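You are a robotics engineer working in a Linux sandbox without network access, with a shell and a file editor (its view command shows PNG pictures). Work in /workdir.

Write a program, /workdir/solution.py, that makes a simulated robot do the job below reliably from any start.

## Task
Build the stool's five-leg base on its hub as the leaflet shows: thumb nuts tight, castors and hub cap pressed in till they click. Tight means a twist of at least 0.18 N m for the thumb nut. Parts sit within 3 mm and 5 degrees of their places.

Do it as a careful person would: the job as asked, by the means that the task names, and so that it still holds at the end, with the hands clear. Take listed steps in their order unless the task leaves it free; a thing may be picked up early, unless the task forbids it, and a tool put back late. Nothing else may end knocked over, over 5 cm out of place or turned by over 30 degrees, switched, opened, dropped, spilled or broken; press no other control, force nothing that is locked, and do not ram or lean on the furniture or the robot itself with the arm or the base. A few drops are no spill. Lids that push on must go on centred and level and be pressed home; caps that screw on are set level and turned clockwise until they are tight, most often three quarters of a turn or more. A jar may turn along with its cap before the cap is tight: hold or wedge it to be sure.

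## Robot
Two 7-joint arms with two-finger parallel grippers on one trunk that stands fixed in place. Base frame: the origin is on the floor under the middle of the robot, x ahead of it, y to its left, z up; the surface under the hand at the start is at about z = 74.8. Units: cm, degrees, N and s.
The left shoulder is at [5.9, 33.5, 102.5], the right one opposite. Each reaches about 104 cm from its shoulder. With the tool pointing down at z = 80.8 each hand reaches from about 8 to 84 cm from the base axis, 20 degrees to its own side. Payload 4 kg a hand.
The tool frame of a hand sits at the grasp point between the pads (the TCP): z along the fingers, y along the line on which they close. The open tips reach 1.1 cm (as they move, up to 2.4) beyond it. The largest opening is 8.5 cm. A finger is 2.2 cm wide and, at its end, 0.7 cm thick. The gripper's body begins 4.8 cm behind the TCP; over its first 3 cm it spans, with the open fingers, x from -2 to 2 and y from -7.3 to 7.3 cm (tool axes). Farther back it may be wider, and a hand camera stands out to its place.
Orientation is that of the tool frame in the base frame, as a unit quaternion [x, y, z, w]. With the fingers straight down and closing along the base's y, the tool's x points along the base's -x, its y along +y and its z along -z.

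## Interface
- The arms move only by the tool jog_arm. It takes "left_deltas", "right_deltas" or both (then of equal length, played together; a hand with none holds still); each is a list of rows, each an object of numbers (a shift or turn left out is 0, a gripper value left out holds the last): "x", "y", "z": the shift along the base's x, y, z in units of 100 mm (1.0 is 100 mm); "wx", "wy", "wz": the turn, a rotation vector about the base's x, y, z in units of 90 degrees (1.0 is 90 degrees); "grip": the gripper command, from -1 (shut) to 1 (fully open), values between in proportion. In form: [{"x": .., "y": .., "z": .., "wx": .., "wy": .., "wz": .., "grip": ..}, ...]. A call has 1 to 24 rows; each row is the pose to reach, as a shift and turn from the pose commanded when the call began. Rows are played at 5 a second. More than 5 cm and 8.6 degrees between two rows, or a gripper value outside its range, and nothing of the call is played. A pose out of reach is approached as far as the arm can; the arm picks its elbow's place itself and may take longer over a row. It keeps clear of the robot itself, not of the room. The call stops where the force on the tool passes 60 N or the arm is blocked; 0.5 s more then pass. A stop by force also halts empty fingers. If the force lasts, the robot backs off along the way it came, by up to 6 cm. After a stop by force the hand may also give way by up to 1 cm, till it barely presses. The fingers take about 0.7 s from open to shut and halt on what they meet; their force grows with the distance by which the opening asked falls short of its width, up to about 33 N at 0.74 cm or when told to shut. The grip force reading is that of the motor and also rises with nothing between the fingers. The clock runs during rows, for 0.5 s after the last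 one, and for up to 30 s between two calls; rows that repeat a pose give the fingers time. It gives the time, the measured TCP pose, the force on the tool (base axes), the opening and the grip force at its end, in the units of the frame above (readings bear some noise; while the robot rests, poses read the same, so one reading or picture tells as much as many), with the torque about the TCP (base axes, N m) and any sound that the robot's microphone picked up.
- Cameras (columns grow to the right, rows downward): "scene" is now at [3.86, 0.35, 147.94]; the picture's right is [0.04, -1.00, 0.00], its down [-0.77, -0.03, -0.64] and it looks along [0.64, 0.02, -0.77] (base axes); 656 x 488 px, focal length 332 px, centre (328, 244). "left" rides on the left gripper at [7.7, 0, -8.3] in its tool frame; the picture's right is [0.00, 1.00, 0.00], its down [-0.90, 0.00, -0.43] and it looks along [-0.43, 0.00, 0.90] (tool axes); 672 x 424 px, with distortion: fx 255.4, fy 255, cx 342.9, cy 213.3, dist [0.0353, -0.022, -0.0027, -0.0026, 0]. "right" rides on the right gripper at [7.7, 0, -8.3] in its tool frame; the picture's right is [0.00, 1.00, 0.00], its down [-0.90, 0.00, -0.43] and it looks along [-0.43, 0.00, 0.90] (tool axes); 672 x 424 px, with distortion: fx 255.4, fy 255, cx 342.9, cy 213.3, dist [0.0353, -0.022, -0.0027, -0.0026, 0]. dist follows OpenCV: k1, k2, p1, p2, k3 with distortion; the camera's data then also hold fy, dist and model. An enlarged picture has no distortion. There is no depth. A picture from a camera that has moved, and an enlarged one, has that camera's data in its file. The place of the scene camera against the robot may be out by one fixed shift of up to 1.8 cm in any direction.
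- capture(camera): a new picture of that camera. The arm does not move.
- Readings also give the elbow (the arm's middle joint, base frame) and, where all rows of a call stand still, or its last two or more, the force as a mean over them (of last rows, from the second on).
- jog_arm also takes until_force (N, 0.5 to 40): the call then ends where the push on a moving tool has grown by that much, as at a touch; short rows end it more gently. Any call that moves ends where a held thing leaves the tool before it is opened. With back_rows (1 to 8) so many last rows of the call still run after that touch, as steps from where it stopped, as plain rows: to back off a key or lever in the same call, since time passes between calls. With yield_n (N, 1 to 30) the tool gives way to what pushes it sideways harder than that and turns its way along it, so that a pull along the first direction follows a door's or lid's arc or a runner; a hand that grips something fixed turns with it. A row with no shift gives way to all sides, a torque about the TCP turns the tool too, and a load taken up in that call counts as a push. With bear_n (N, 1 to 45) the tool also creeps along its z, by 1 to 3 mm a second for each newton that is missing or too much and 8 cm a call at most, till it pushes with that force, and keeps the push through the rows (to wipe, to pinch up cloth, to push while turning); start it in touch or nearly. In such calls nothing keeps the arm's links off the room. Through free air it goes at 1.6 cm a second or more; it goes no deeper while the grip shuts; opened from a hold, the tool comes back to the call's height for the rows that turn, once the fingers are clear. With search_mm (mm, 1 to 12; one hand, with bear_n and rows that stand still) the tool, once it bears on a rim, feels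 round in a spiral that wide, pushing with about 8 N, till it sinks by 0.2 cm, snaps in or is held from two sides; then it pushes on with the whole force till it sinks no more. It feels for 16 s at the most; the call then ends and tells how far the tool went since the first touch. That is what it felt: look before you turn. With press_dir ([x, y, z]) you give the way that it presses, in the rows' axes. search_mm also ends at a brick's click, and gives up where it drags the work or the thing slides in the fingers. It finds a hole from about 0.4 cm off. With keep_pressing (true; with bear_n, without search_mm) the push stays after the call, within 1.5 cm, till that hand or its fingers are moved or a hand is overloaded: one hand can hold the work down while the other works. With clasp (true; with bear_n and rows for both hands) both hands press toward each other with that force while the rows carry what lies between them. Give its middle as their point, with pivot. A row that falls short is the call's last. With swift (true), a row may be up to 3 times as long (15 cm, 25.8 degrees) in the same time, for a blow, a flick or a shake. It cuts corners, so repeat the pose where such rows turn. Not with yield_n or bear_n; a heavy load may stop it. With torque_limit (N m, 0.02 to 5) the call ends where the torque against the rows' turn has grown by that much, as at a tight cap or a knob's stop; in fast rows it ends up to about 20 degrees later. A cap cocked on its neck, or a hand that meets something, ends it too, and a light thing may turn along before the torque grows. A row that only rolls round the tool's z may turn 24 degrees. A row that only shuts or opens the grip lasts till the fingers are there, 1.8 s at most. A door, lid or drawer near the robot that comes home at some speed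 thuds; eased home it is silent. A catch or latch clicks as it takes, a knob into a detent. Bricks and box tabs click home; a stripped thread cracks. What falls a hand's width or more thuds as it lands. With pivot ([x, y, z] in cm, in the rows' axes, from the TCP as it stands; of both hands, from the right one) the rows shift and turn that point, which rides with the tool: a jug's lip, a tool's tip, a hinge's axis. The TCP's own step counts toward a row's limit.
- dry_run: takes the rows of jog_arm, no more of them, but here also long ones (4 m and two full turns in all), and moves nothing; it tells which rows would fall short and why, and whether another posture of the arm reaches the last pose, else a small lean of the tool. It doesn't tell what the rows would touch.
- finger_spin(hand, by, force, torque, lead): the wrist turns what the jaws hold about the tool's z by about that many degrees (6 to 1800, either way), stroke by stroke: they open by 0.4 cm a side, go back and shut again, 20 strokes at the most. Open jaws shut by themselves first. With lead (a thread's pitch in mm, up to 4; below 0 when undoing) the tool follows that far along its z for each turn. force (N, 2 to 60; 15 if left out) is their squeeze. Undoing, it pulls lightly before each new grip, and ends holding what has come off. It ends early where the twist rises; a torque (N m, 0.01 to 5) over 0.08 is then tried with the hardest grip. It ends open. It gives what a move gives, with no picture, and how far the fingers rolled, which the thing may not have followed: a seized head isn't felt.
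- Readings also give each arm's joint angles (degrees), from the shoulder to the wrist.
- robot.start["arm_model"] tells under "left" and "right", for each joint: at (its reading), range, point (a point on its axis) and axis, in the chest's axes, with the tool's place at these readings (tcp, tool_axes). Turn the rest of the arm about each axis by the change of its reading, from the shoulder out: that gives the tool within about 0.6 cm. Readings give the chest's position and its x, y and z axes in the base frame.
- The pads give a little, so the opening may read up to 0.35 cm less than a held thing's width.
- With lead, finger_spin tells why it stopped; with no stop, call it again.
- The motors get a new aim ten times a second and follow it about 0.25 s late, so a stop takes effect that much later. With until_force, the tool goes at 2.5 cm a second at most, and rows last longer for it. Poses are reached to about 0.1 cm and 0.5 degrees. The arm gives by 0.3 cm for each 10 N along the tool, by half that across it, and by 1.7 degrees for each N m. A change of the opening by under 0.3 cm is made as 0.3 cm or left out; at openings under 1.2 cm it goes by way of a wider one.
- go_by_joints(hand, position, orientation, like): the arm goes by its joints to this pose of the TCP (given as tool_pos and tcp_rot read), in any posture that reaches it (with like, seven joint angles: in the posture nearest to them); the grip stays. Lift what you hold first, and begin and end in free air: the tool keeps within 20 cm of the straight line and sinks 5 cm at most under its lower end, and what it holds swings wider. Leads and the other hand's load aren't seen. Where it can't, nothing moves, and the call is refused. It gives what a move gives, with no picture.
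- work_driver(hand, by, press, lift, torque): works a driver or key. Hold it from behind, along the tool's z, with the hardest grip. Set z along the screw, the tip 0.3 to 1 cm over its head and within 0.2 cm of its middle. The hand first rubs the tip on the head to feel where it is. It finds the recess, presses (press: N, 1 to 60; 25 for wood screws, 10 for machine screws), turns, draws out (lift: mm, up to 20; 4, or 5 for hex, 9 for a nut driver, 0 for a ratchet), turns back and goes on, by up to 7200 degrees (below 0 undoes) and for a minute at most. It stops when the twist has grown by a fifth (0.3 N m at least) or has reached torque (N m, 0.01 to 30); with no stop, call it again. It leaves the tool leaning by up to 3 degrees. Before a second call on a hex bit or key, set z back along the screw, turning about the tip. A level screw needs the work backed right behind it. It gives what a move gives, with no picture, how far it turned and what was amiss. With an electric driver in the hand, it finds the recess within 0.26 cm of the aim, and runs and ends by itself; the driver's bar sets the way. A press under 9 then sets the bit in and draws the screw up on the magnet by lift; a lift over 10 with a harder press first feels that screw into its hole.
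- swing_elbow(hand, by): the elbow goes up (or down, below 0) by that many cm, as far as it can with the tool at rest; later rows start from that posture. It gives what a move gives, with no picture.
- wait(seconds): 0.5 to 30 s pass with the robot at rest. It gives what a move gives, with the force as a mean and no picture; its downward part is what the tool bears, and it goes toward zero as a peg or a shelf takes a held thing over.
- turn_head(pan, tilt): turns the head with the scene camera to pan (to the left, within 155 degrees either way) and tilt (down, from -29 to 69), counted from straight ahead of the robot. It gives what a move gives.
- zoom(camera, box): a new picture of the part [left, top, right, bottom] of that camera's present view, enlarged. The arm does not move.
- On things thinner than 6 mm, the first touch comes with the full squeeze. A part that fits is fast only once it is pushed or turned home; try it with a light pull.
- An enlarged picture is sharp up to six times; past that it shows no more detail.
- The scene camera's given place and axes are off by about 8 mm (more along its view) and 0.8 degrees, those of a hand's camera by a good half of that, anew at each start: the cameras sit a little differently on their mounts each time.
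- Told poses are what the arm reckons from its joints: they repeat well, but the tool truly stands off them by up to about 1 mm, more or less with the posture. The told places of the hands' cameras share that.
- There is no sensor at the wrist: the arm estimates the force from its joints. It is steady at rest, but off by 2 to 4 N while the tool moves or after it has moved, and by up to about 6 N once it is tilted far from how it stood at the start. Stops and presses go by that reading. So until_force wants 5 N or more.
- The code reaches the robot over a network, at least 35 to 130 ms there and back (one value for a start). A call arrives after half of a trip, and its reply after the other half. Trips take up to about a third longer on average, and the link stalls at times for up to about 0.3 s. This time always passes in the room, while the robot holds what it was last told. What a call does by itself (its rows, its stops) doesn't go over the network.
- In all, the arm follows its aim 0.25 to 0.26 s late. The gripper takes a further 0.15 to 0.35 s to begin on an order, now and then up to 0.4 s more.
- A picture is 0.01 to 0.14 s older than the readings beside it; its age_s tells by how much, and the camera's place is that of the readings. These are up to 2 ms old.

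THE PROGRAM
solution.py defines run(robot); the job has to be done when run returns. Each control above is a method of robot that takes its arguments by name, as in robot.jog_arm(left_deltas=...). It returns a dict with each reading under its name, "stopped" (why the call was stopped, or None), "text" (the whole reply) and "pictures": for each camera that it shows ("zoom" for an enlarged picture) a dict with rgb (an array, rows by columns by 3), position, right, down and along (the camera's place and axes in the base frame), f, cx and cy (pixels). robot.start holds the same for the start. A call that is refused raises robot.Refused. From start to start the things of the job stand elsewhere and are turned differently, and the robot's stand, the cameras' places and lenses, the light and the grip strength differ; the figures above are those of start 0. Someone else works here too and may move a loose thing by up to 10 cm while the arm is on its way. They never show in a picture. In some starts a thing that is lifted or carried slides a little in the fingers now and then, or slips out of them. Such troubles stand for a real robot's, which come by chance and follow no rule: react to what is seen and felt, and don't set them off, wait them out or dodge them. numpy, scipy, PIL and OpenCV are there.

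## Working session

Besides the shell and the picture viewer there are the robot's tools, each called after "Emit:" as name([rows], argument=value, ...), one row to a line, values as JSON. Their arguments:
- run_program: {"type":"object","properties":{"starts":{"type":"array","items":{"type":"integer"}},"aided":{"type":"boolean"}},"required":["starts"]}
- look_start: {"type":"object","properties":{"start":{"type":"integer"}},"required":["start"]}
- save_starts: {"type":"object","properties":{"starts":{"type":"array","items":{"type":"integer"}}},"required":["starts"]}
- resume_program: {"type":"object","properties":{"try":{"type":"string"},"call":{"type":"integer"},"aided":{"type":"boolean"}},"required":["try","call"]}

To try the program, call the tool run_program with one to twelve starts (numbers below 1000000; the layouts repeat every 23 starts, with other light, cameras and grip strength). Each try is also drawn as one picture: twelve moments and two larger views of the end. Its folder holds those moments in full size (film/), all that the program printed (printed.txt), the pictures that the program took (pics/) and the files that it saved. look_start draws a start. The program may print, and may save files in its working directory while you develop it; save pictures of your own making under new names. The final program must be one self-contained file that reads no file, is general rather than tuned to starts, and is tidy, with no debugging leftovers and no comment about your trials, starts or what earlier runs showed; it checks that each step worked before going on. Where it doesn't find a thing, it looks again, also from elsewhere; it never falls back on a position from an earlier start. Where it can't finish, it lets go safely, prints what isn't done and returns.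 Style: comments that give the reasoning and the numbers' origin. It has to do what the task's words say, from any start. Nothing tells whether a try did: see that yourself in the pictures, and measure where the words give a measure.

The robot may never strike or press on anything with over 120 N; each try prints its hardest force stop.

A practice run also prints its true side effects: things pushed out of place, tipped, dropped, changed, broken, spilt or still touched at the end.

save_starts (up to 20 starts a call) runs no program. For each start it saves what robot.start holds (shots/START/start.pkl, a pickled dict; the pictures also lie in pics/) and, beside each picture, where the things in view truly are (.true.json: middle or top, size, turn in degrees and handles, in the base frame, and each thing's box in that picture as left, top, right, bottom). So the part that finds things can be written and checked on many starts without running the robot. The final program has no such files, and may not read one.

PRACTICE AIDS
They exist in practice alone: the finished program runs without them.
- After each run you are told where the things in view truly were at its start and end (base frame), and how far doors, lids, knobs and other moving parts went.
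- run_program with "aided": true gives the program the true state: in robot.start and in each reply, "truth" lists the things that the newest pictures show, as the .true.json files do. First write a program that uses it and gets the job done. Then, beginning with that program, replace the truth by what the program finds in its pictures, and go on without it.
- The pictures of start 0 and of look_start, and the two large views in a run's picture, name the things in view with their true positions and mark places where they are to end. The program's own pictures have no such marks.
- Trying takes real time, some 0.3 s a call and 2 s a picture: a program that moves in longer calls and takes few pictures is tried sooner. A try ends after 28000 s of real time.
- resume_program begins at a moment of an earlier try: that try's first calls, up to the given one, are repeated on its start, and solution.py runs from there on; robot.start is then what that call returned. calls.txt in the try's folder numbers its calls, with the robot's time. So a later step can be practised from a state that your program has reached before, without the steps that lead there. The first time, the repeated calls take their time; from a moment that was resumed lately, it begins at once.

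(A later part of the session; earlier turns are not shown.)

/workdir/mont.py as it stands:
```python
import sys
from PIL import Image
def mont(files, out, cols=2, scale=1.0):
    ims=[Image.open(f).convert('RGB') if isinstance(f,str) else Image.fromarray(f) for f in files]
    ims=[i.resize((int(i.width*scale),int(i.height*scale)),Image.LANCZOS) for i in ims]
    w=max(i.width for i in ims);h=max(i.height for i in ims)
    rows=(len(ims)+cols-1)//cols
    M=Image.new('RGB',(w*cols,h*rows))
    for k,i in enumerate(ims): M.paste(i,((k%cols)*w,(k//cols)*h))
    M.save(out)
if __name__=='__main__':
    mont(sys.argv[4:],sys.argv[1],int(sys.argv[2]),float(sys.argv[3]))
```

View /workdir/tmp/a.png

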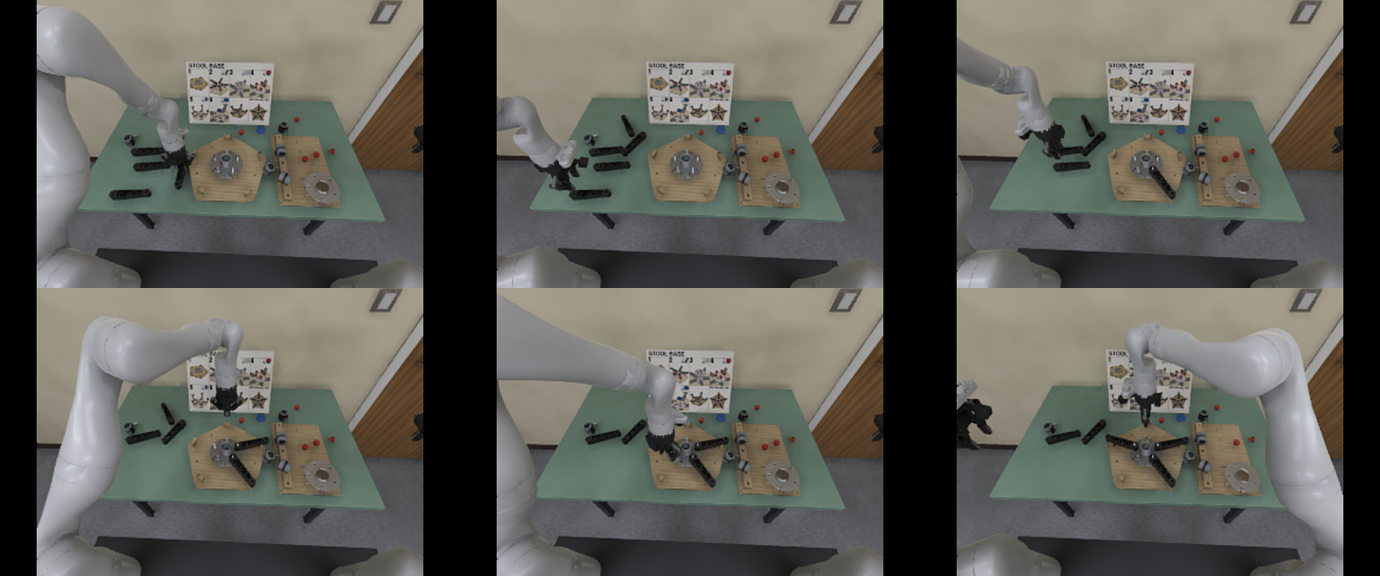

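```bash
cd /workdir; ls; ls dev; wc -l dev/*.py; cat dev/p10_geometry.py
```

```text
__pycache__
dev
mont.py
pics
runs
sh.py
shots
solution.py
start0
tmp
fit0.py
k0.py
models0.py
p10_geometry.py
v0.py
x0.py
x1.py
x2.py
   57 dev/fit0.py
   30 dev/k0.py
   36 dev/models0.py
  171 dev/p10_geometry.py
   32 dev/v0.py
   40 dev/x0.py
   36 dev/x1.py
   45 dev/x2.py
  447 total
# ----------------------------------------------------------------------------------------------
# Poses and meshes. Lengths are in cm and angles in degrees; a pose is a 4 x 4 matrix.
# ----------------------------------------------------------------------------------------------

EX, EY, EZ = np.eye(3)


def unit(v):
    return v / (np.linalg.norm(v, axis=-1, keepdims=True) + 1e-12)


def angle_between(a, b):
    return np.degrees(np.arccos(np.clip(np.sum(unit(a) * unit(b), -1), -1, 1)))


def heading(v):
    return np.degrees(np.arctan2(v[..., 1], v[..., 0]))


def wrapped(angle, period=360):
    return (angle + period / 2) % period - period / 2


def pose(position=(0, 0, 0), rotation=np.eye(3)):
    """One pose, or a stack of them from stacks of positions and rotation matrices."""
    position, rotation = np.asarray(position, float), np.asarray(rotation, float)
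    T = np.zeros(np.broadcast_shapes(position.shape[:-1], rotation.shape[:-2]) + (4, 4))
    T[..., :3, :3], T[..., :3, 3], T[..., 3, 3] = rotation, position, 1
    return T


def shift(x=0.0, y=0.0, z=0.0):
    return pose((x, y, z))


def turn(axis, degrees):
    vector = np.asarray(axis, float) * np.asarray(degrees, float)[..., None]
    return pose(rotation=Rotation.from_rotvec(vector, degrees=True).as_matrix())


def nudge(step):
    """The pose of six numbers: a shift and a rotation vector."""
    step = np.asarray(step, float)
    return pose(step[..., :3], Rotation.from_rotvec(step[..., 3:], degrees=True).as_matrix())


def step_of(T):
    """The inverse of nudge."""
    return np.concatenate([T[..., :3, 3], Rotation.from_matrix(T[..., :3, :3]).as_rotvec(degrees=True)], -1)


def swing(a, b):
    """The shortest turn that takes direction a to direction b."""
    axis = np.cross(a, b)
    if np.linalg.norm(axis) < 1e-9:
        axis = np.cross(a, EX if abs(a[0]) < 0.9 else EY)
    return turn(unit(axis), angle_between(a, b))


def inverse(T):
    return np.linalg.inv(T)


def carried(T, points):
    """Points (n x 3) moved by a pose, or by each of a stack of poses."""
    points = np.asarray(points, float)
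    if points.ndim == 1:
        return T[..., :3, :3] @ points + T[..., :3, 3]
    return points @ np.swapaxes(T[..., :3, :3], -1, -2) + T[..., None, :3, 3]


# The paints that things have. A piece of a mesh is a pair: flat quads (n x 4 x 3), and their paints.
DARK, GREY, STEEL, RED, BRASS, BLUE, WOOD, TABLE = range(8)


def lathe(profile, paint, sides=40, arc=(0, 360), at=np.eye(4)):
    """A profile of (radius, height) points, running upward on the outside, swept round z."""
    angles = np.radians(np.linspace(*arc, sides + 1))
    r, z = np.array(profile, float).T
    v = np.stack([np.outer(r, np.cos(angles)), np.outer(r, np.sin(angles)), np.outer(z, np.ones(sides + 1))], -1)
    quads = np.stack([v[:-1, :-1], v[:-1, 1:], v[1:, 1:], v[1:, :-1]], 2).reshape(-1, 4, 3)
    paints = np.repeat(np.broadcast_to(paint, len(r) - 1), sides)
    if arc[1] - arc[0] < 360:
        quads, paints = np.concatenate([quads, [v[:4, 0], v[3::-1, -1]]]), np.append(paints, paints[:2])
    return carried(at, quads), paints


def rod(radius, low, high, paint, sides=20, at=np.eye(4)):
    return lathe([(0, low), (radius, low), (radius, high), (0, high)], paint, sides, at=at)


def prism(outline, low, high, paint, at=np.eye(4)):
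    """An anticlockwise outline, each point of it visible from its middle, drawn out along z."""
    a = np.array(outline, float)
    b, middle = np.roll(a, -1, 0), np.broadcast_to(a.mean(0), a.shape)
    a0, b0, m0, a1, b1, m1 = (np.column_stack([p, np.full(len(a), z)]) for z in (low, high) for p in (a, b, middle))
    quads = np.concatenate([np.stack(q, 1) for q in ((a0, b0, b1, a1), (m1, m1, a1, b1), (m0, m0, b0, a0))])
    return carried(at, quads), np.full(len(quads), paint)


def block(x, y, z, paint, at=np.eye(4)):
    """A box, given by its ranges along the three axes."""
    (x0, x1), (y0, y1) = sorted(x), sorted(y)
    return prism([(x0, y0), (x1, y0), (x1, y1), (x0, y1)], *sorted(z), paint, at)


class Shape:
    """A painted mesh, with points along those of its edges that can show in a picture."""

    def __init__(self, pieces, spacing=0.3):
        self.quads = np.concatenate([quads for quads, _ in pieces])
        self.paints = np.concatenate([paints for _, paints in pieces])
        q = self.quads
        self.normals = unit(np.cross(q[:, 2] - q[:, 0], q[:, 3] - q[:, 1]))
        corners, index = np.unique(q.reshape(-1, 3).round(4) + 0.0, axis=0, return_inverse=True)
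        self.corners = corners
        self.middle = (corners.min(0) + corners.max(0)) / 2
        self.radius = np.linalg.norm(corners - self.middle, axis=1).max()
        owner = {(a, b): (face, k) for face, quad in enumerate(index.reshape(-1, 4).tolist())
                 for k, (a, b) in enumerate(zip(quad, quad[1:] + quad[:1])) if a != b}
        edges = np.array([(face, k, owner[b, a][0]) for (a, b), (face, k) in owner.items()
                          if (b, a) in owner and face < owner[b, a][0]])
        one, k, other = edges.T
        bend = angle_between(self.normals[one], self.normals[other])
        keep = (bend > 1) | (self.paints[one] != self.paints[other])
        one, k, other, bend = one[keep], k[keep], other[keep], bend[keep]
        start, end = q[one, k], q[one, (k + 1) % 4]
        count = np.maximum(1, np.linalg.norm(end - start, axis=1) // spacing).astype(int)
        which = np.repeat(np.arange(len(one)), count)
        share = np.concatenate([(np.arange(n) + 0.5) / n for n in count])[:, None]
        self.edge_points = start[which] + share * (end - start)[which]
        self.edge_ways = unit(end - start)[which]
        self.edge_faces = np.column_stack([one, other])[which]
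        # Inside the outline an edge shows where the paint changes, and at a sharp bend in bare metal.
        paints = self.paints[self.edge_faces]
        self.edge_shows = (paints[:, 0] != paints[:, 1]) | ((paints[:, 0] == STEEL) & (bend[which] > 60))

    def cast(self, eye, rays):
        """For rays from the eye (in the shape's frame): how many ray lengths to the first face, and that face."""
        q = self.quads - eye
        plane = np.sum(q[:, 0] * self.normals, 1)
        front = np.flatnonzero(plane < 0)
        depth, face = np.full(len(rays), np.inf), np.full(len(rays), -1)
        walls = unit(np.cross(q[front], np.roll(q[front], -1, 1))).transpose(1, 2, 0)
        inside = rays @ walls[0] <= 1e-9
        for wall in walls[1:]:
            inside &= rays @ wall <= 1e-9
        ray, hit = np.nonzero(inside)
        hit = front[hit]
        far = plane[hit] / np.minimum(np.sum(rays[ray] * self.normals[hit], 1), -1e-9)
        order = np.argsort(-far)
        depth[ray[order]], face[ray[order]] = far[order], hit[order]
        return depth, face

    def outline(self, eye):
        """The edge points to be seen from the eye: their indices, a way outward, and the paints on both sides."""
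        sight = self.edge_points - eye
        normals = self.normals[self.edge_faces]
        facing = -np.einsum("nij,nj->ni", normals, unit(sight))
        rim = (facing[:, 0] > 0) != (facing[:, 1] > 0)
        index = np.flatnonzero(rim | (self.edge_shows & (facing.min(1) > 0.12)))
        index = index[:: 1 + len(index) // 900]
        sight = sight[index]
        # The first face lies to the left of the edge's way, so this points away from the face that is seen.
        near = (facing[index, 0] <= 0).astype(int)
        outward = unit(np.cross(sight, self.edge_ways[index])) * (1 - 2 * near)[:, None]
        depth, face = self.cast(eye, sight + 0.03 * outward)
        seen = depth > 1 - 0.15 / np.linalg.norm(sight, axis=1)
        inner, outer = self.paints[self.edge_faces[index, near]], np.where(face < 0, -1, self.paints[face])
        seen &= (inner != outer) | (inner == STEEL)
        return index[seen], outward[seen], inner[seen], outer[seen]
```

```bash
cd /workdir; cat dev/v0.py dev/fit0.py dev/models0.py dev/k0.py
```

```text
import numpy as np, cv2, pickle, glob, sys
from scipy.spatial.transform import Rotation as Rot
sys.path.insert(0,'/workdir')
from mont import mont
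np.set_printoptions(precision=3,suppress=True,linewidth=170)
def load(run,start='*'):
    S=pickle.load(open(sorted(glob.glob(f'/workdir/runs/{run:03d}_start{start}'))[0]+'/shots.pkl','rb'))
    return {s['tag']:s for s in S}
class V:
    def __init__(s,pic,mount=np.zeros(6)):
        s.pic=pic; s.rgb=pic['rgb']; s.f=pic['f']; s.fy=pic.get('fy',s.f); s.c=np.array([pic['cx'],pic['cy']])-0.5
        s.dist=pic.get('dist'); s.set(mount)
    def set(s,m):
        p=s.pic; R0=Rot.from_matrix(np.stack([p['right'],p['down'],p['along']],1)).as_matrix()
        s.R=R0@Rot.from_rotvec(m[3:6],degrees=True).as_matrix(); s.o=p['position']+R0@m[:3]
    def project(s,X):
        d=(X-s.o)@s.R; x=d[...,0]/d[...,2]; y=d[...,1]/d[...,2]
        if s.dist is not None:
            k1,k2,p1,p2,k3=s.dist; r=x*x+y*y; g=1+r*(k1+r*(k2+r*k3))
            x,y=x*g+2*p1*x*y+p2*(r+2*x*x),y*g+p1*(r+2*y*y)+2*p2*x*y
        return np.stack([s.f*x,s.fy*y],-1)+s.c
def ortho(v,c,ex,ey,half,n):
    g=(np.arange(n)+.5)/n*2*half-half
    X=np.array(c)+g[None,:,None]*np.array(ex)-g[:,None,None]*np.array(ey)
    uv=v.project(X).astype(np.float32)
    return cv2.remap(v.rgb,uv[...,0],uv[...,1],cv2.INTER_LINEAR)
def grid(im,half,step=1):
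    im=im.copy(); n=im.shape[0]
    for k in np.arange(-int(half),int(half)+.01,step):
        u=int((k+half)/2/half*n); cv2.line(im,(u,0),(u,8),(255,255,0)); cv2.line(im,(0,u),(8,u),(255,255,0))
        for j in np.arange(-int(half),int(half)+.01,step): cv2.circle(im,(u,int((j+half)/2/half*n)),1,(255,255,0) if k and j else (255,0,0),-1)
    return im
exec(open('/workdir/dev/v0.py').read())
from scipy.spatial.transform import Rotation
from scipy.optimize import least_squares
from scipy.ndimage import gaussian_filter1d
exec(open('/workdir/dev/p10_geometry.py').read())
def match(v,X,out,reach):
    """reach in cm"""
    if not hasattr(v,'log'): v.log=np.log(cv2.GaussianBlur(v.rgb.astype(np.float32),(0,0),1.0)+25)
    uv=v.project(X); d=v.project(X+0.01*out)-uv; scale=np.linalg.norm(d,axis=1)*100; n=unit(d)
    R=int(max(4,np.median(scale)*reach))+2; t=np.arange(-R,R+1)
    tan=n[:,::-1]*[1,-1]
    prof=0
    for a in (-1.5,0,1.5):
        g=(uv[:,None]+t[None,:,None]*n[:,None]+a*tan[:,None]).astype(np.float32)
        prof=prof+cv2.remap(v.log,g[...,0],g[...,1],cv2.INTER_LINEAR,borderMode=cv2.BORDER_REPLICATE)/3
    G=np.linalg.norm(prof[:,2:]-prof[:,:-2],axis=2); t=t[1:-1]
    pk=(G[:,1:-1]>=G[:,2:])&(G[:,1:-1]>G[:,:-2])
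    sc=np.sqrt(G[:,1:-1])*pk*np.exp(-0.5*(t[1:-1]/(0.7*R))**2)
    k=sc.argmax(1)+1; i=np.arange(len(k)); a,b,c=G[i,k-1],G[i,k],G[i,k+1]
    off=t[k]+0.5*(a-c)/np.minimum(a-2*b+c,-1e-6)
    h,w=v.rgb.shape[:2]
    ok=(uv>4).all(1)&(uv[:,0]<w-5)&(uv[:,1]<h-5)&(b>0.04)&pk.any(1)
    return uv+off[:,None]*n,n/scale[:,None],ok*np.minimum(1,b/0.15)
def geofit(build,g,free,posefn,x,views,reaches,mountfn=None,prior=None,verbose=True):
    """build(g)->Shape, posefn(x,k)->pose for view k"""
    g=dict(g); x=np.array(x,float)
    for reach in reaches:
        sh=build(g); D=[]
        for n in free:
            s2=build({**g,n:g[n]+1e-4*(10 if abs(g[n])>20 else 1)})
            if s2.edge_points.shape!=sh.edge_points.shape: print('shape change',n); D.append(np.zeros_like(sh.edge_points)); continue
            D.append((s2.edge_points-sh.edge_points)/(1e-4*(10 if abs(g[n])>20 else 1)))
        D=np.array(D).reshape(len(free),len(sh.edge_points),3); M=[]
        for k,v in enumerate(views):
            if mountfn: v.set(mountfn(x,k))
            T=posefn(x,k); idx,out,_,_=sh.outline(carried(inverse(T),v.o))
            M.append((idx,)+match(v,carried(T,sh.edge_points[idx]),out@T[:3,:3].T,reach))
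        def res(p):
            r=[]
            for k,(v,(idx,uv,n,w)) in enumerate(zip(views,M)):
                if mountfn: v.set(mountfn(p,k))
                P=sh.edge_points[idx]+np.tensordot(p[len(x):],D[:,idx],1)
                r.append(((v.project(carried(posefn(p,k),P))-uv)*n).sum(1)*w)
            return np.concatenate(r+[p[len(x):]*0.02]+([prior(p)] if prior else []))
        sol=least_squares(res,np.r_[x,np.zeros(len(free))],loss='cauchy',f_scale=reach/5,max_nfev=12)
        for n,d in zip(free,sol.x[len(x):]): g[n]=round(float(g[n]+d),3)
        x=sol.x[:len(x)]
    r=sol.fun[sol.fun!=0]
    if verbose: print('med res mm %.3f'%(10*np.median(np.abs(r))),'x',x,{n:g[n] for n in free})
    if mountfn:
        for k,v in enumerate(views): v.set(mountfn(x,k))
    return g,x
def draw(v,sh,T,im=None,col=(255,0,255)):
    im=v.rgb.copy() if im is None else im
    idx=sh.outline(carried(inverse(T),v.o))[0]
    for u in v.project(carried(T,sh.edge_points[idx])): cv2.circle(im,(int(u[0]*16),int(u[1]*16)),14,col,-1,cv2.LINE_AA,4)
    return im
AX=turn(EX,-90)
def castor(g):
    r,w,gap,rc,e=g['r'],g['w'],g['gap'],g['rc'],g['e']
    half=[(g['rg'],0),(g['rg'],gap),(r,gap),(r,w-e),(r-e*0.3,w-e*0.3),(r-e,w),(rc,w),(0,g['dome'])]
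    pa=[DARK,GREY,GREY,GREY,GREY,GREY,DARK]
    prof=[(a,-b) for a,b in half[:0:-1]]+half[1:]; paint=pa[:0:-1]+pa
    St=shift(-g['off'])
    return Shape([lathe(prof,paint,32,at=AX),
      lathe([(g['hi'],-g['hw']),(g['ho'],-g['hw']),(g['ho'],g['hw']),(g['hi'],g['hw']),(g['hi'],-g['hw'])],DARK,14,(g['a0'],g['a1']),AX),
      lathe([(0,-g['tip']),(g['rs']-.1,-g['tip']),(g['rs'],-g['tip']+.12),(g['rs'],-g['c0']),(g['rn'],-g['c0']),(g['rn'],-g['c1']),(g['rn'],-g['n1']),(0,-g['n1'])],[STEEL]*5+[DARK]*2,20,at=St)],0.31)
def nut(g):
    a=np.radians(np.arange(40)*9.); rr=np.tile([g['r0'],g['r1'],g['r2'],g['r1']],10)
    return Shape([prism(np.c_[rr*np.cos(a),rr*np.sin(a)],g['hb'],g['h'],RED),rod(g['rb'],0,g['hb'],BRASS)],0.29)
def leg(g):
    L=g['L']; a=np.radians(np.linspace(90,270,13))
    out=[(g['r0']*np.cos(t),g['r0']*np.sin(t)) for t in a]+[(g['x0'],-g['r0']),(g['x1'],-g['w1']),(g['x1'],g['w1']),(g['x0'],g['r0'])]
    return Shape([prism(out,0,g['h'],DARK),rod(g['r1'],0,g['h'],DARK,24,shift(L)),rod(g['q0'],g['h']-.1,g['h']+.005,STEEL,12),rod(g['q1'],g['h']-.1,g['h']+.005,STEEL,12,shift(L))],0.33)
def ring(g):
    return Shape([lathe([(g['ri'],0),(g['R'],0),(g['R'],g['t']),(g['ro'],g['t']),(g['ro'],g['h']),(g['ri'],g['h']),(g['ri'],0)],STEEL,60)]+[rod(g['q'],.1,g['t']+.005,DARK,14,turn(EZ,72*k)@shift(g['Rs'])) for k in range(5)],0.5)
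def kit(g):
    P=[block((-g['L'],g['L']),(g['y0'],g['y1']),(0,.8),WOOD),block((-g['rl'],g['rl']),(-g['rw'],g['rw']),(.8,g['rh']),STEEL)]
    P+=[rod(g['q'],1,g['rh']+.005,DARK,14,shift(k*g['d'])) for k in range(-2,3)]
    return Shape(P,0.77)
def jig(g):
    out=[]
    for k in range(5):
        c=(g['a']-g['rc'])/np.cos(np.radians(36))*turn(EZ,72*k)[:2,0]
        out+=[c+g['rc']*turn(EZ,72*k+t)[:2,0] for t in (-36,-18,0,18,36)]
    P=[prism(out,0,1.2,WOOD)]
    for k in range(5):
        A=turn(EZ,72*k)
        P.append(block((g['c0'],g['c1']),(-g['cw'],g['cw']),(1.2,3.6),STEEL,A))
        for s in (1,-1): P.append(block((g['c0'],g['c1']),(s*g['w0'],s*g['w1']),(3.6,g['ch']),STEEL,A))
    return Shape(P,0.41)
def cap(g):
    return Shape([lathe([(0,0),(g['rp'],0),(g['rp'],g['h0']),(g['R'],g['h0']),(g['R'],g['h1']),(g['rt'],g['h']),(0,g['h'])],BLUE,32)])
class Chain:
    def __init__(self, model, chest):
        self.at = np.array(model["at"], float)
        self.point = np.array(model["point"], float) + chest
        self.axis = np.array(model["axis"], float)
        self.axis /= np.linalg.norm(self.axis, axis=1)[:, None]
        self.lo, self.hi = np.array(model["range"], float).T
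        self.tcp = np.array(model["tcp"], float) + chest
        self.axes = Rot.from_matrix(np.array(model["tool_axes"], float).T).as_matrix()
        self.cross = np.array([np.cross(np.eye(3), a) for a in self.axis])
    def forward(self, q):
        q = np.radians(np.atleast_2d(q) - self.at)
        R, t = np.tile(np.eye(3), (len(q), 1, 1)), np.zeros((len(q), 3))
        points, axes = [], []
        for j, K in enumerate(self.cross):
            points.append(R @ self.point[j] + t)
            axes.append(R @ self.axis[j])
            R = R @ (np.eye(3) + np.sin(q[:, j, None, None]) * K + (1 - np.cos(q[:, j, None, None])) * (K @ K))
            t = points[-1] - R @ self.point[j]
        return R @ self.tcp + t, R @ self.axes, np.stack(points, 1), np.stack(axes, 1)
    def solve(self, q, p, R, rounds=25):
        q = np.array(np.atleast_2d(q), float)
        for _ in range(rounds):
            p1, R1, points, axes = self.forward(q)
            e = np.hstack([(p - p1) / 30, Rot.from_matrix(R @ R1.transpose(0, 2, 1)).as_rotvec()])
            J = np.concatenate([np.cross(axes, p1[:, None] - points) / 30, axes], 2).transpose(0, 2, 1)
            dq = (J.transpose(0, 2, 1) @ np.linalg.solve(J @ J.transpose(0, 2, 1) + 1e-3 * np.eye(6), e[..., None]))[..., 0]
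            dq *= np.minimum(1, 0.5 / (np.abs(dq).max(1, keepdims=True) + 1e-9))
            q += np.degrees(dq)
        return q, np.linalg.norm(e, axis=1)
```

```bash
cd /workdir; cat dev/x0.py dev/x1.py dev/x2.py; cat mont.py sh.py; ls tries* runs* 2>/dev/null | head -30
```

```text
import numpy as np, cv2, pickle, time
from scipy.spatial.transform import Rotation as Rot
def Rz(a): return Rot.from_euler('z',a,degrees=True).as_matrix()
DOWN=np.diag([-1.,1,-1])
class B:
    def __init__(s,robot):
        s.r=robot; s.last=robot.start; s.shots=[]
    def call(s,name,**k):
        t=time.time()
        r=getattr(s.r,name)(**k)
        if 'left_tool_pos' in r: s.last=r
        s.dt=time.time()-t
        return r
    def pose(s,h):
        return np.array(s.last[h+'_tool_pos']),Rot.from_quat(s.last[h+'_tcp_rot']).as_matrix()
    def move(s,h,p,R=None,grip=None,step=4.5,via=None,**k):
        p0,R0=s.pose(h); p=np.array(p,float)
        R=R0 if R is None else R
        rv=Rot.from_matrix(R@R0.T).as_rotvec(degrees=True)
        n=max(1,int(np.ceil(max(np.linalg.norm(p-p0)/step,np.linalg.norm(rv)/8.0))))
        rows=[]
        for i in range(1,n+1):
            d=(p-p0)*i/n/10; w=rv*i/n/90
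            row=dict(x=d[0],y=d[1],z=d[2],wx=w[0],wy=w[1],wz=w[2])
            if grip is not None: row['grip']=grip
            rows.append({a:float(b) for a,b in row.items()})
        r=s.call('jog_arm',**{h+'_deltas':rows},**k)
        return r
    def show(s,h,tag=''):
        r=s.last
        print(tag,'t',r['clock'],r[h+'_tool_pos'],r[h+'_tcp_rot'],'F',r[h+'_force'],'T',r[h+'_torque'],'w',r[h+'_grip_width'],r[h+'_gripper_force'],'q',r[h+'_joint angles'],r['stopped'],'dt %.1f'%s.dt)
    def snap(s,cam,tag,box=None):
        r=s.call('capture',camera=cam) if box is None else s.call('zoom',camera=cam,box=[float(b) for b in box])
        pic=dict(r['pictures'][cam if box is None else 'zoom']); pic['tag']=tag; pic['cam']=cam
        if cam!='scene': pic['tool']=s.pose(cam)
        s.shots.append(pic); return pic
    def save(s): pickle.dump(s.shots,open('shots.pkl','wb'))
def proj(pic,X):
    d=np.asarray(X,float)-pic['position']; z=d@pic['along']
    return np.stack([pic['cx']+pic['f']*(d@pic['right'])/z,pic['cy']+pic['f']*(d@pic['down'])/z],-1)
def Ry(a): return Rot.from_euler('y',a,degrees=True).as_matrix()
def Rx(a): return Rot.from_euler('x',a,degrees=True).as_matrix()
def ik(b,h,p,R):
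    c=b.chain[h]; sg=1 if h=='right' else -1
    w=p-31*R[:,2]; az=np.degrees(np.arctan2(w[1]+sg*33.5,w[0]-6))
    seeds=[[sg*az+d,30,-d,80,q5,q6,0] for d in (0,-30,30) for q5,q6 in ((0,70),(80,70),(-80,70),(0,-40))]
    q,e=c.solve(seeds,p,R,40); q[:,[0,2,4,6]]=(q[:,[0,2,4,6]]+180)%360-180
    m=np.minimum(q-c.lo,c.hi-q).min(1)
    cost=(e>1e-3)*1000+np.maximum(0,15-m)*10+np.abs(q[:,2])*0.2+np.abs(q[:,4])*0.05+(q[:,5]<0)*20
    i=np.argmin(cost); return q[i],e[i],m[i]
def go(b,h,p,R):
    p=np.array(p,float)
    q,e,m=ik(b,h,p,R)
    try:
        b.call('go_by_joints',hand=h,position=[float(v) for v in p],orientation=[float(v) for v in Rot.from_matrix(R).as_quat()],like=[float(v) for v in q])
    except b.r.Refused as ex:
        print('refused',ex,q.round(),e,m); return False
    b.show(h,str(p.round(2))+str(q.round()))
    return True
CAMP=np.array([7.7,0,-8.3])
def lookpose(X,d,yaw,tilt=0,roll=0):
    R=Rz(yaw)@DOWN@Ry(tilt)@Rx(roll)
    v=np.array([-0.22,0,0.975])
    return np.array(X)-R@(CAMP+d*v),R
def zoomat(b,h,tag,X,r,full=True):
    p=b.snap(h,tag)
    c=proj(p,X); s=p['f']*r/((np.array(X)-p['position'])@p['along'])
    return b.snap(h,tag+'z',[max(0,c[0]-s*1.58),max(0,c[1]-s),min(672,c[0]+s*1.58),min(424,c[1]+s)])
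def mk(robot):
    b=B(robot); st=robot.start
    b.chain={h:Chain(st['arm_model'][h],np.array(st['chest position'])) for h in ('left','right')}
    return b
import sys
sys.stdout=open('log.txt','w',buffering=1)
def grip(b,h,w):
    r=b.call('jog_arm',**{h+'_deltas':[{'grip':float(np.clip(w/4.25-1,-1,1))}]}); b.show(h,'grip %.1f'%w); return r
_proj=proj
exec(open('/workdir/dev/fit0.py').read()); exec(open('/workdir/dev/models0.py').read())
cal=pickle.load(open('/workdir/tmp/cal4.pkl','rb'))
GC=dict(r=2.0,w=2.16,gap=.46,rc=1.475,e=.26,rg=1.77,dome=2.2,hi=2.05,ho=2.3,hw=2.07,a0=5.7,a1=174.3,off=1.7,tip=4.77,rs=.545,c0=2.85,c1=2.56,rn=.83,n1=-.04)
GN=dict(r0=1.33,r1=1.305,r2=1.215,hb=1.19,h=2.4,rb=.68)
GL=dict(L=12.8,r0=1.6,r1=1.35,x0=2.0,x1=11.8,w1=1.145,h=2.4,q0=.345,q1=.575)
GR=dict(ri=2.45,R=6.8,t=.45,ro=2.86,h=1.2,q=.36,Rs=5.2)
GP=dict(rp=1.85,h0=.87,R=2.35,h1=1.65,rt=2.15,h=1.8)
SH=dict(castor=castor(GC),nut=nut(GN),leg=leg(GL),ring=ring(GR),cap=cap(GP))
def tool(b,h): p,R=b.pose(h); return pose(p,R)
def mv(b,h,T,tag='',**k):
    r=b.move(h,T[:3,3],T[:3,:3],**k); b.show(h,tag)
    ex={a:c for a,c in r.items() if not a.startswith(('left','right','chest','head')) and a not in('text','pictures','clock','stopped','truth') and not a.startswith('stopped')}
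    if ex: print('   ',ex)
    return r
def goT(b,h,T): return go(b,h,T[:3,3],T[:3,:3])
def fitv(b,h,name,T,tag,r=4,reaches=(.4,.3,.2,.1,.07),sig=(.03,.003)):
    sh=SH[name]; pic=zoomat(b,h,tag,carried(T,sh.middle),r); v=V(pic,cal[h][4:])
    g,x=geofit(lambda g:sh,{},[],lambda x,k:T@nudge(x),np.zeros(6),[v],reaches,None,lambda p:p*np.repeat(sig,3),False)
    print('fit',tag,x.round(2)); T=T@nudge(x); b.shots.append(dict(tag=tag+'d',rgb=draw(v,sh,T))); return T
def axes(y,z,p): return pose(p,np.stack([np.cross(y,z),y,z],1))
def press(b,h,tag,n=1,**k):
    r=b.call('jog_arm',**{h+'_deltas':[{}]*n},**k); b.show(h,tag)
    print('   ',{a:c for a,c in r.items() if not a.startswith(('left','right','chest','head')) and a not in('text','pictures','clock','stopped','truth') and not a.startswith('stopped')}); return r
def up(z): return shift(0,0,z)

def show2(s,h,tag=''):
    r=s.last
    if tag and tag[0]!='[': print(tag,r[h+'_tool_pos'],'F',r[h+'_force'],'T',r[h+'_torque'],'w',r[h+'_grip_width'],(r['stopped'] or '')[:70])
B.show=show2
def mk2(robot):
    b=B(robot); st=pickle.load(open('/workdir/shots/0/start.pkl','rb'))
    b.chain={h:Chain(st['arm_model'][h],np.array(st['chest position'])) for h in ('left','right')}
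    if 'left_tool_pos' not in b.last: b.call('wait',seconds=0.5)
    return b
HUB={h:shift(*cal[h][:3])@turn(EZ,-0.33) for h in cal}
def best(b,h,Gs,Ts):
    sc=[min((lambda r:r[2]-1000*(r[1]>1e-3))(ik(b,h,(T@G)[:3,3],(T@G)[:3,:3])) for T in Ts) for G in Gs]
    return Gs[int(np.argmax(sc))]
def pick(b,h,name,T,Gs,Tg,w,tag,r,look=True):
    G=best(b,h,Gs,[T,Tg]); goT(b,h,up(10)@T@G); grip(b,h,w)
    if look: T=fitv(b,h,name,T,tag+'pre',r)
    mv(b,h,T@G,'down',step=1.5,until_force=8); grip(b,h,0); mv(b,h,up(12)@T@G)
    return G
def rest(b,h,Tg,G): print('   rest',step_of(inverse(Tg)@tool(b,h)@inverse(G)).round(2))
import sys
from PIL import Image
def mont(files, out, cols=2, scale=1.0):
    ims=[Image.open(f).convert('RGB') if isinstance(f,str) else Image.fromarray(f) for f in files]
    ims=[i.resize((int(i.width*scale),int(i.height*scale)),Image.LANCZOS) for i in ims]
    w=max(i.width for i in ims);h=max(i.height for i in ims)
    rows=(len(ims)+cols-1)//cols
    M=Image.new('RGB',(w*cols,h*rows))
    for k,i in enumerate(ims): M.paste(i,((k%cols)*w,(k//cols)*h))
    M.save(out)
if __name__=='__main__':
    mont(sys.argv[4:],sys.argv[1],int(sys.argv[2]),float(sys.argv[3]))
import sys,pickle,glob
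from mont import mont
# sh.py run cols scale idx...
run=sorted(glob.glob(f'runs/{int(sys.argv[1].split("_")[0]):03d}_start{sys.argv[1].split("_")[1] if "_" in sys.argv[1] else "*"}'))[0]
S=pickle.load(open(run+'/shots.pkl','rb'))
if len(sys.argv)==2: print([(i,s['tag']) for i,s in enumerate(S)])
else:
    sel=[S[int(i)] if i.lstrip('-').isdigit() else [s for s in S if s['tag']==i][0] for i in sys.argv[4:]]
    mont([s['rgb'] for s in sel],'tmp/a.png',int(sys.argv[2]),float(sys.argv[3])); print([s['tag'] for s in sel])
runs:
002_start0
003_start0
004_start0
005_start0
006_start0
007_start0
008_start0
009_start0
```

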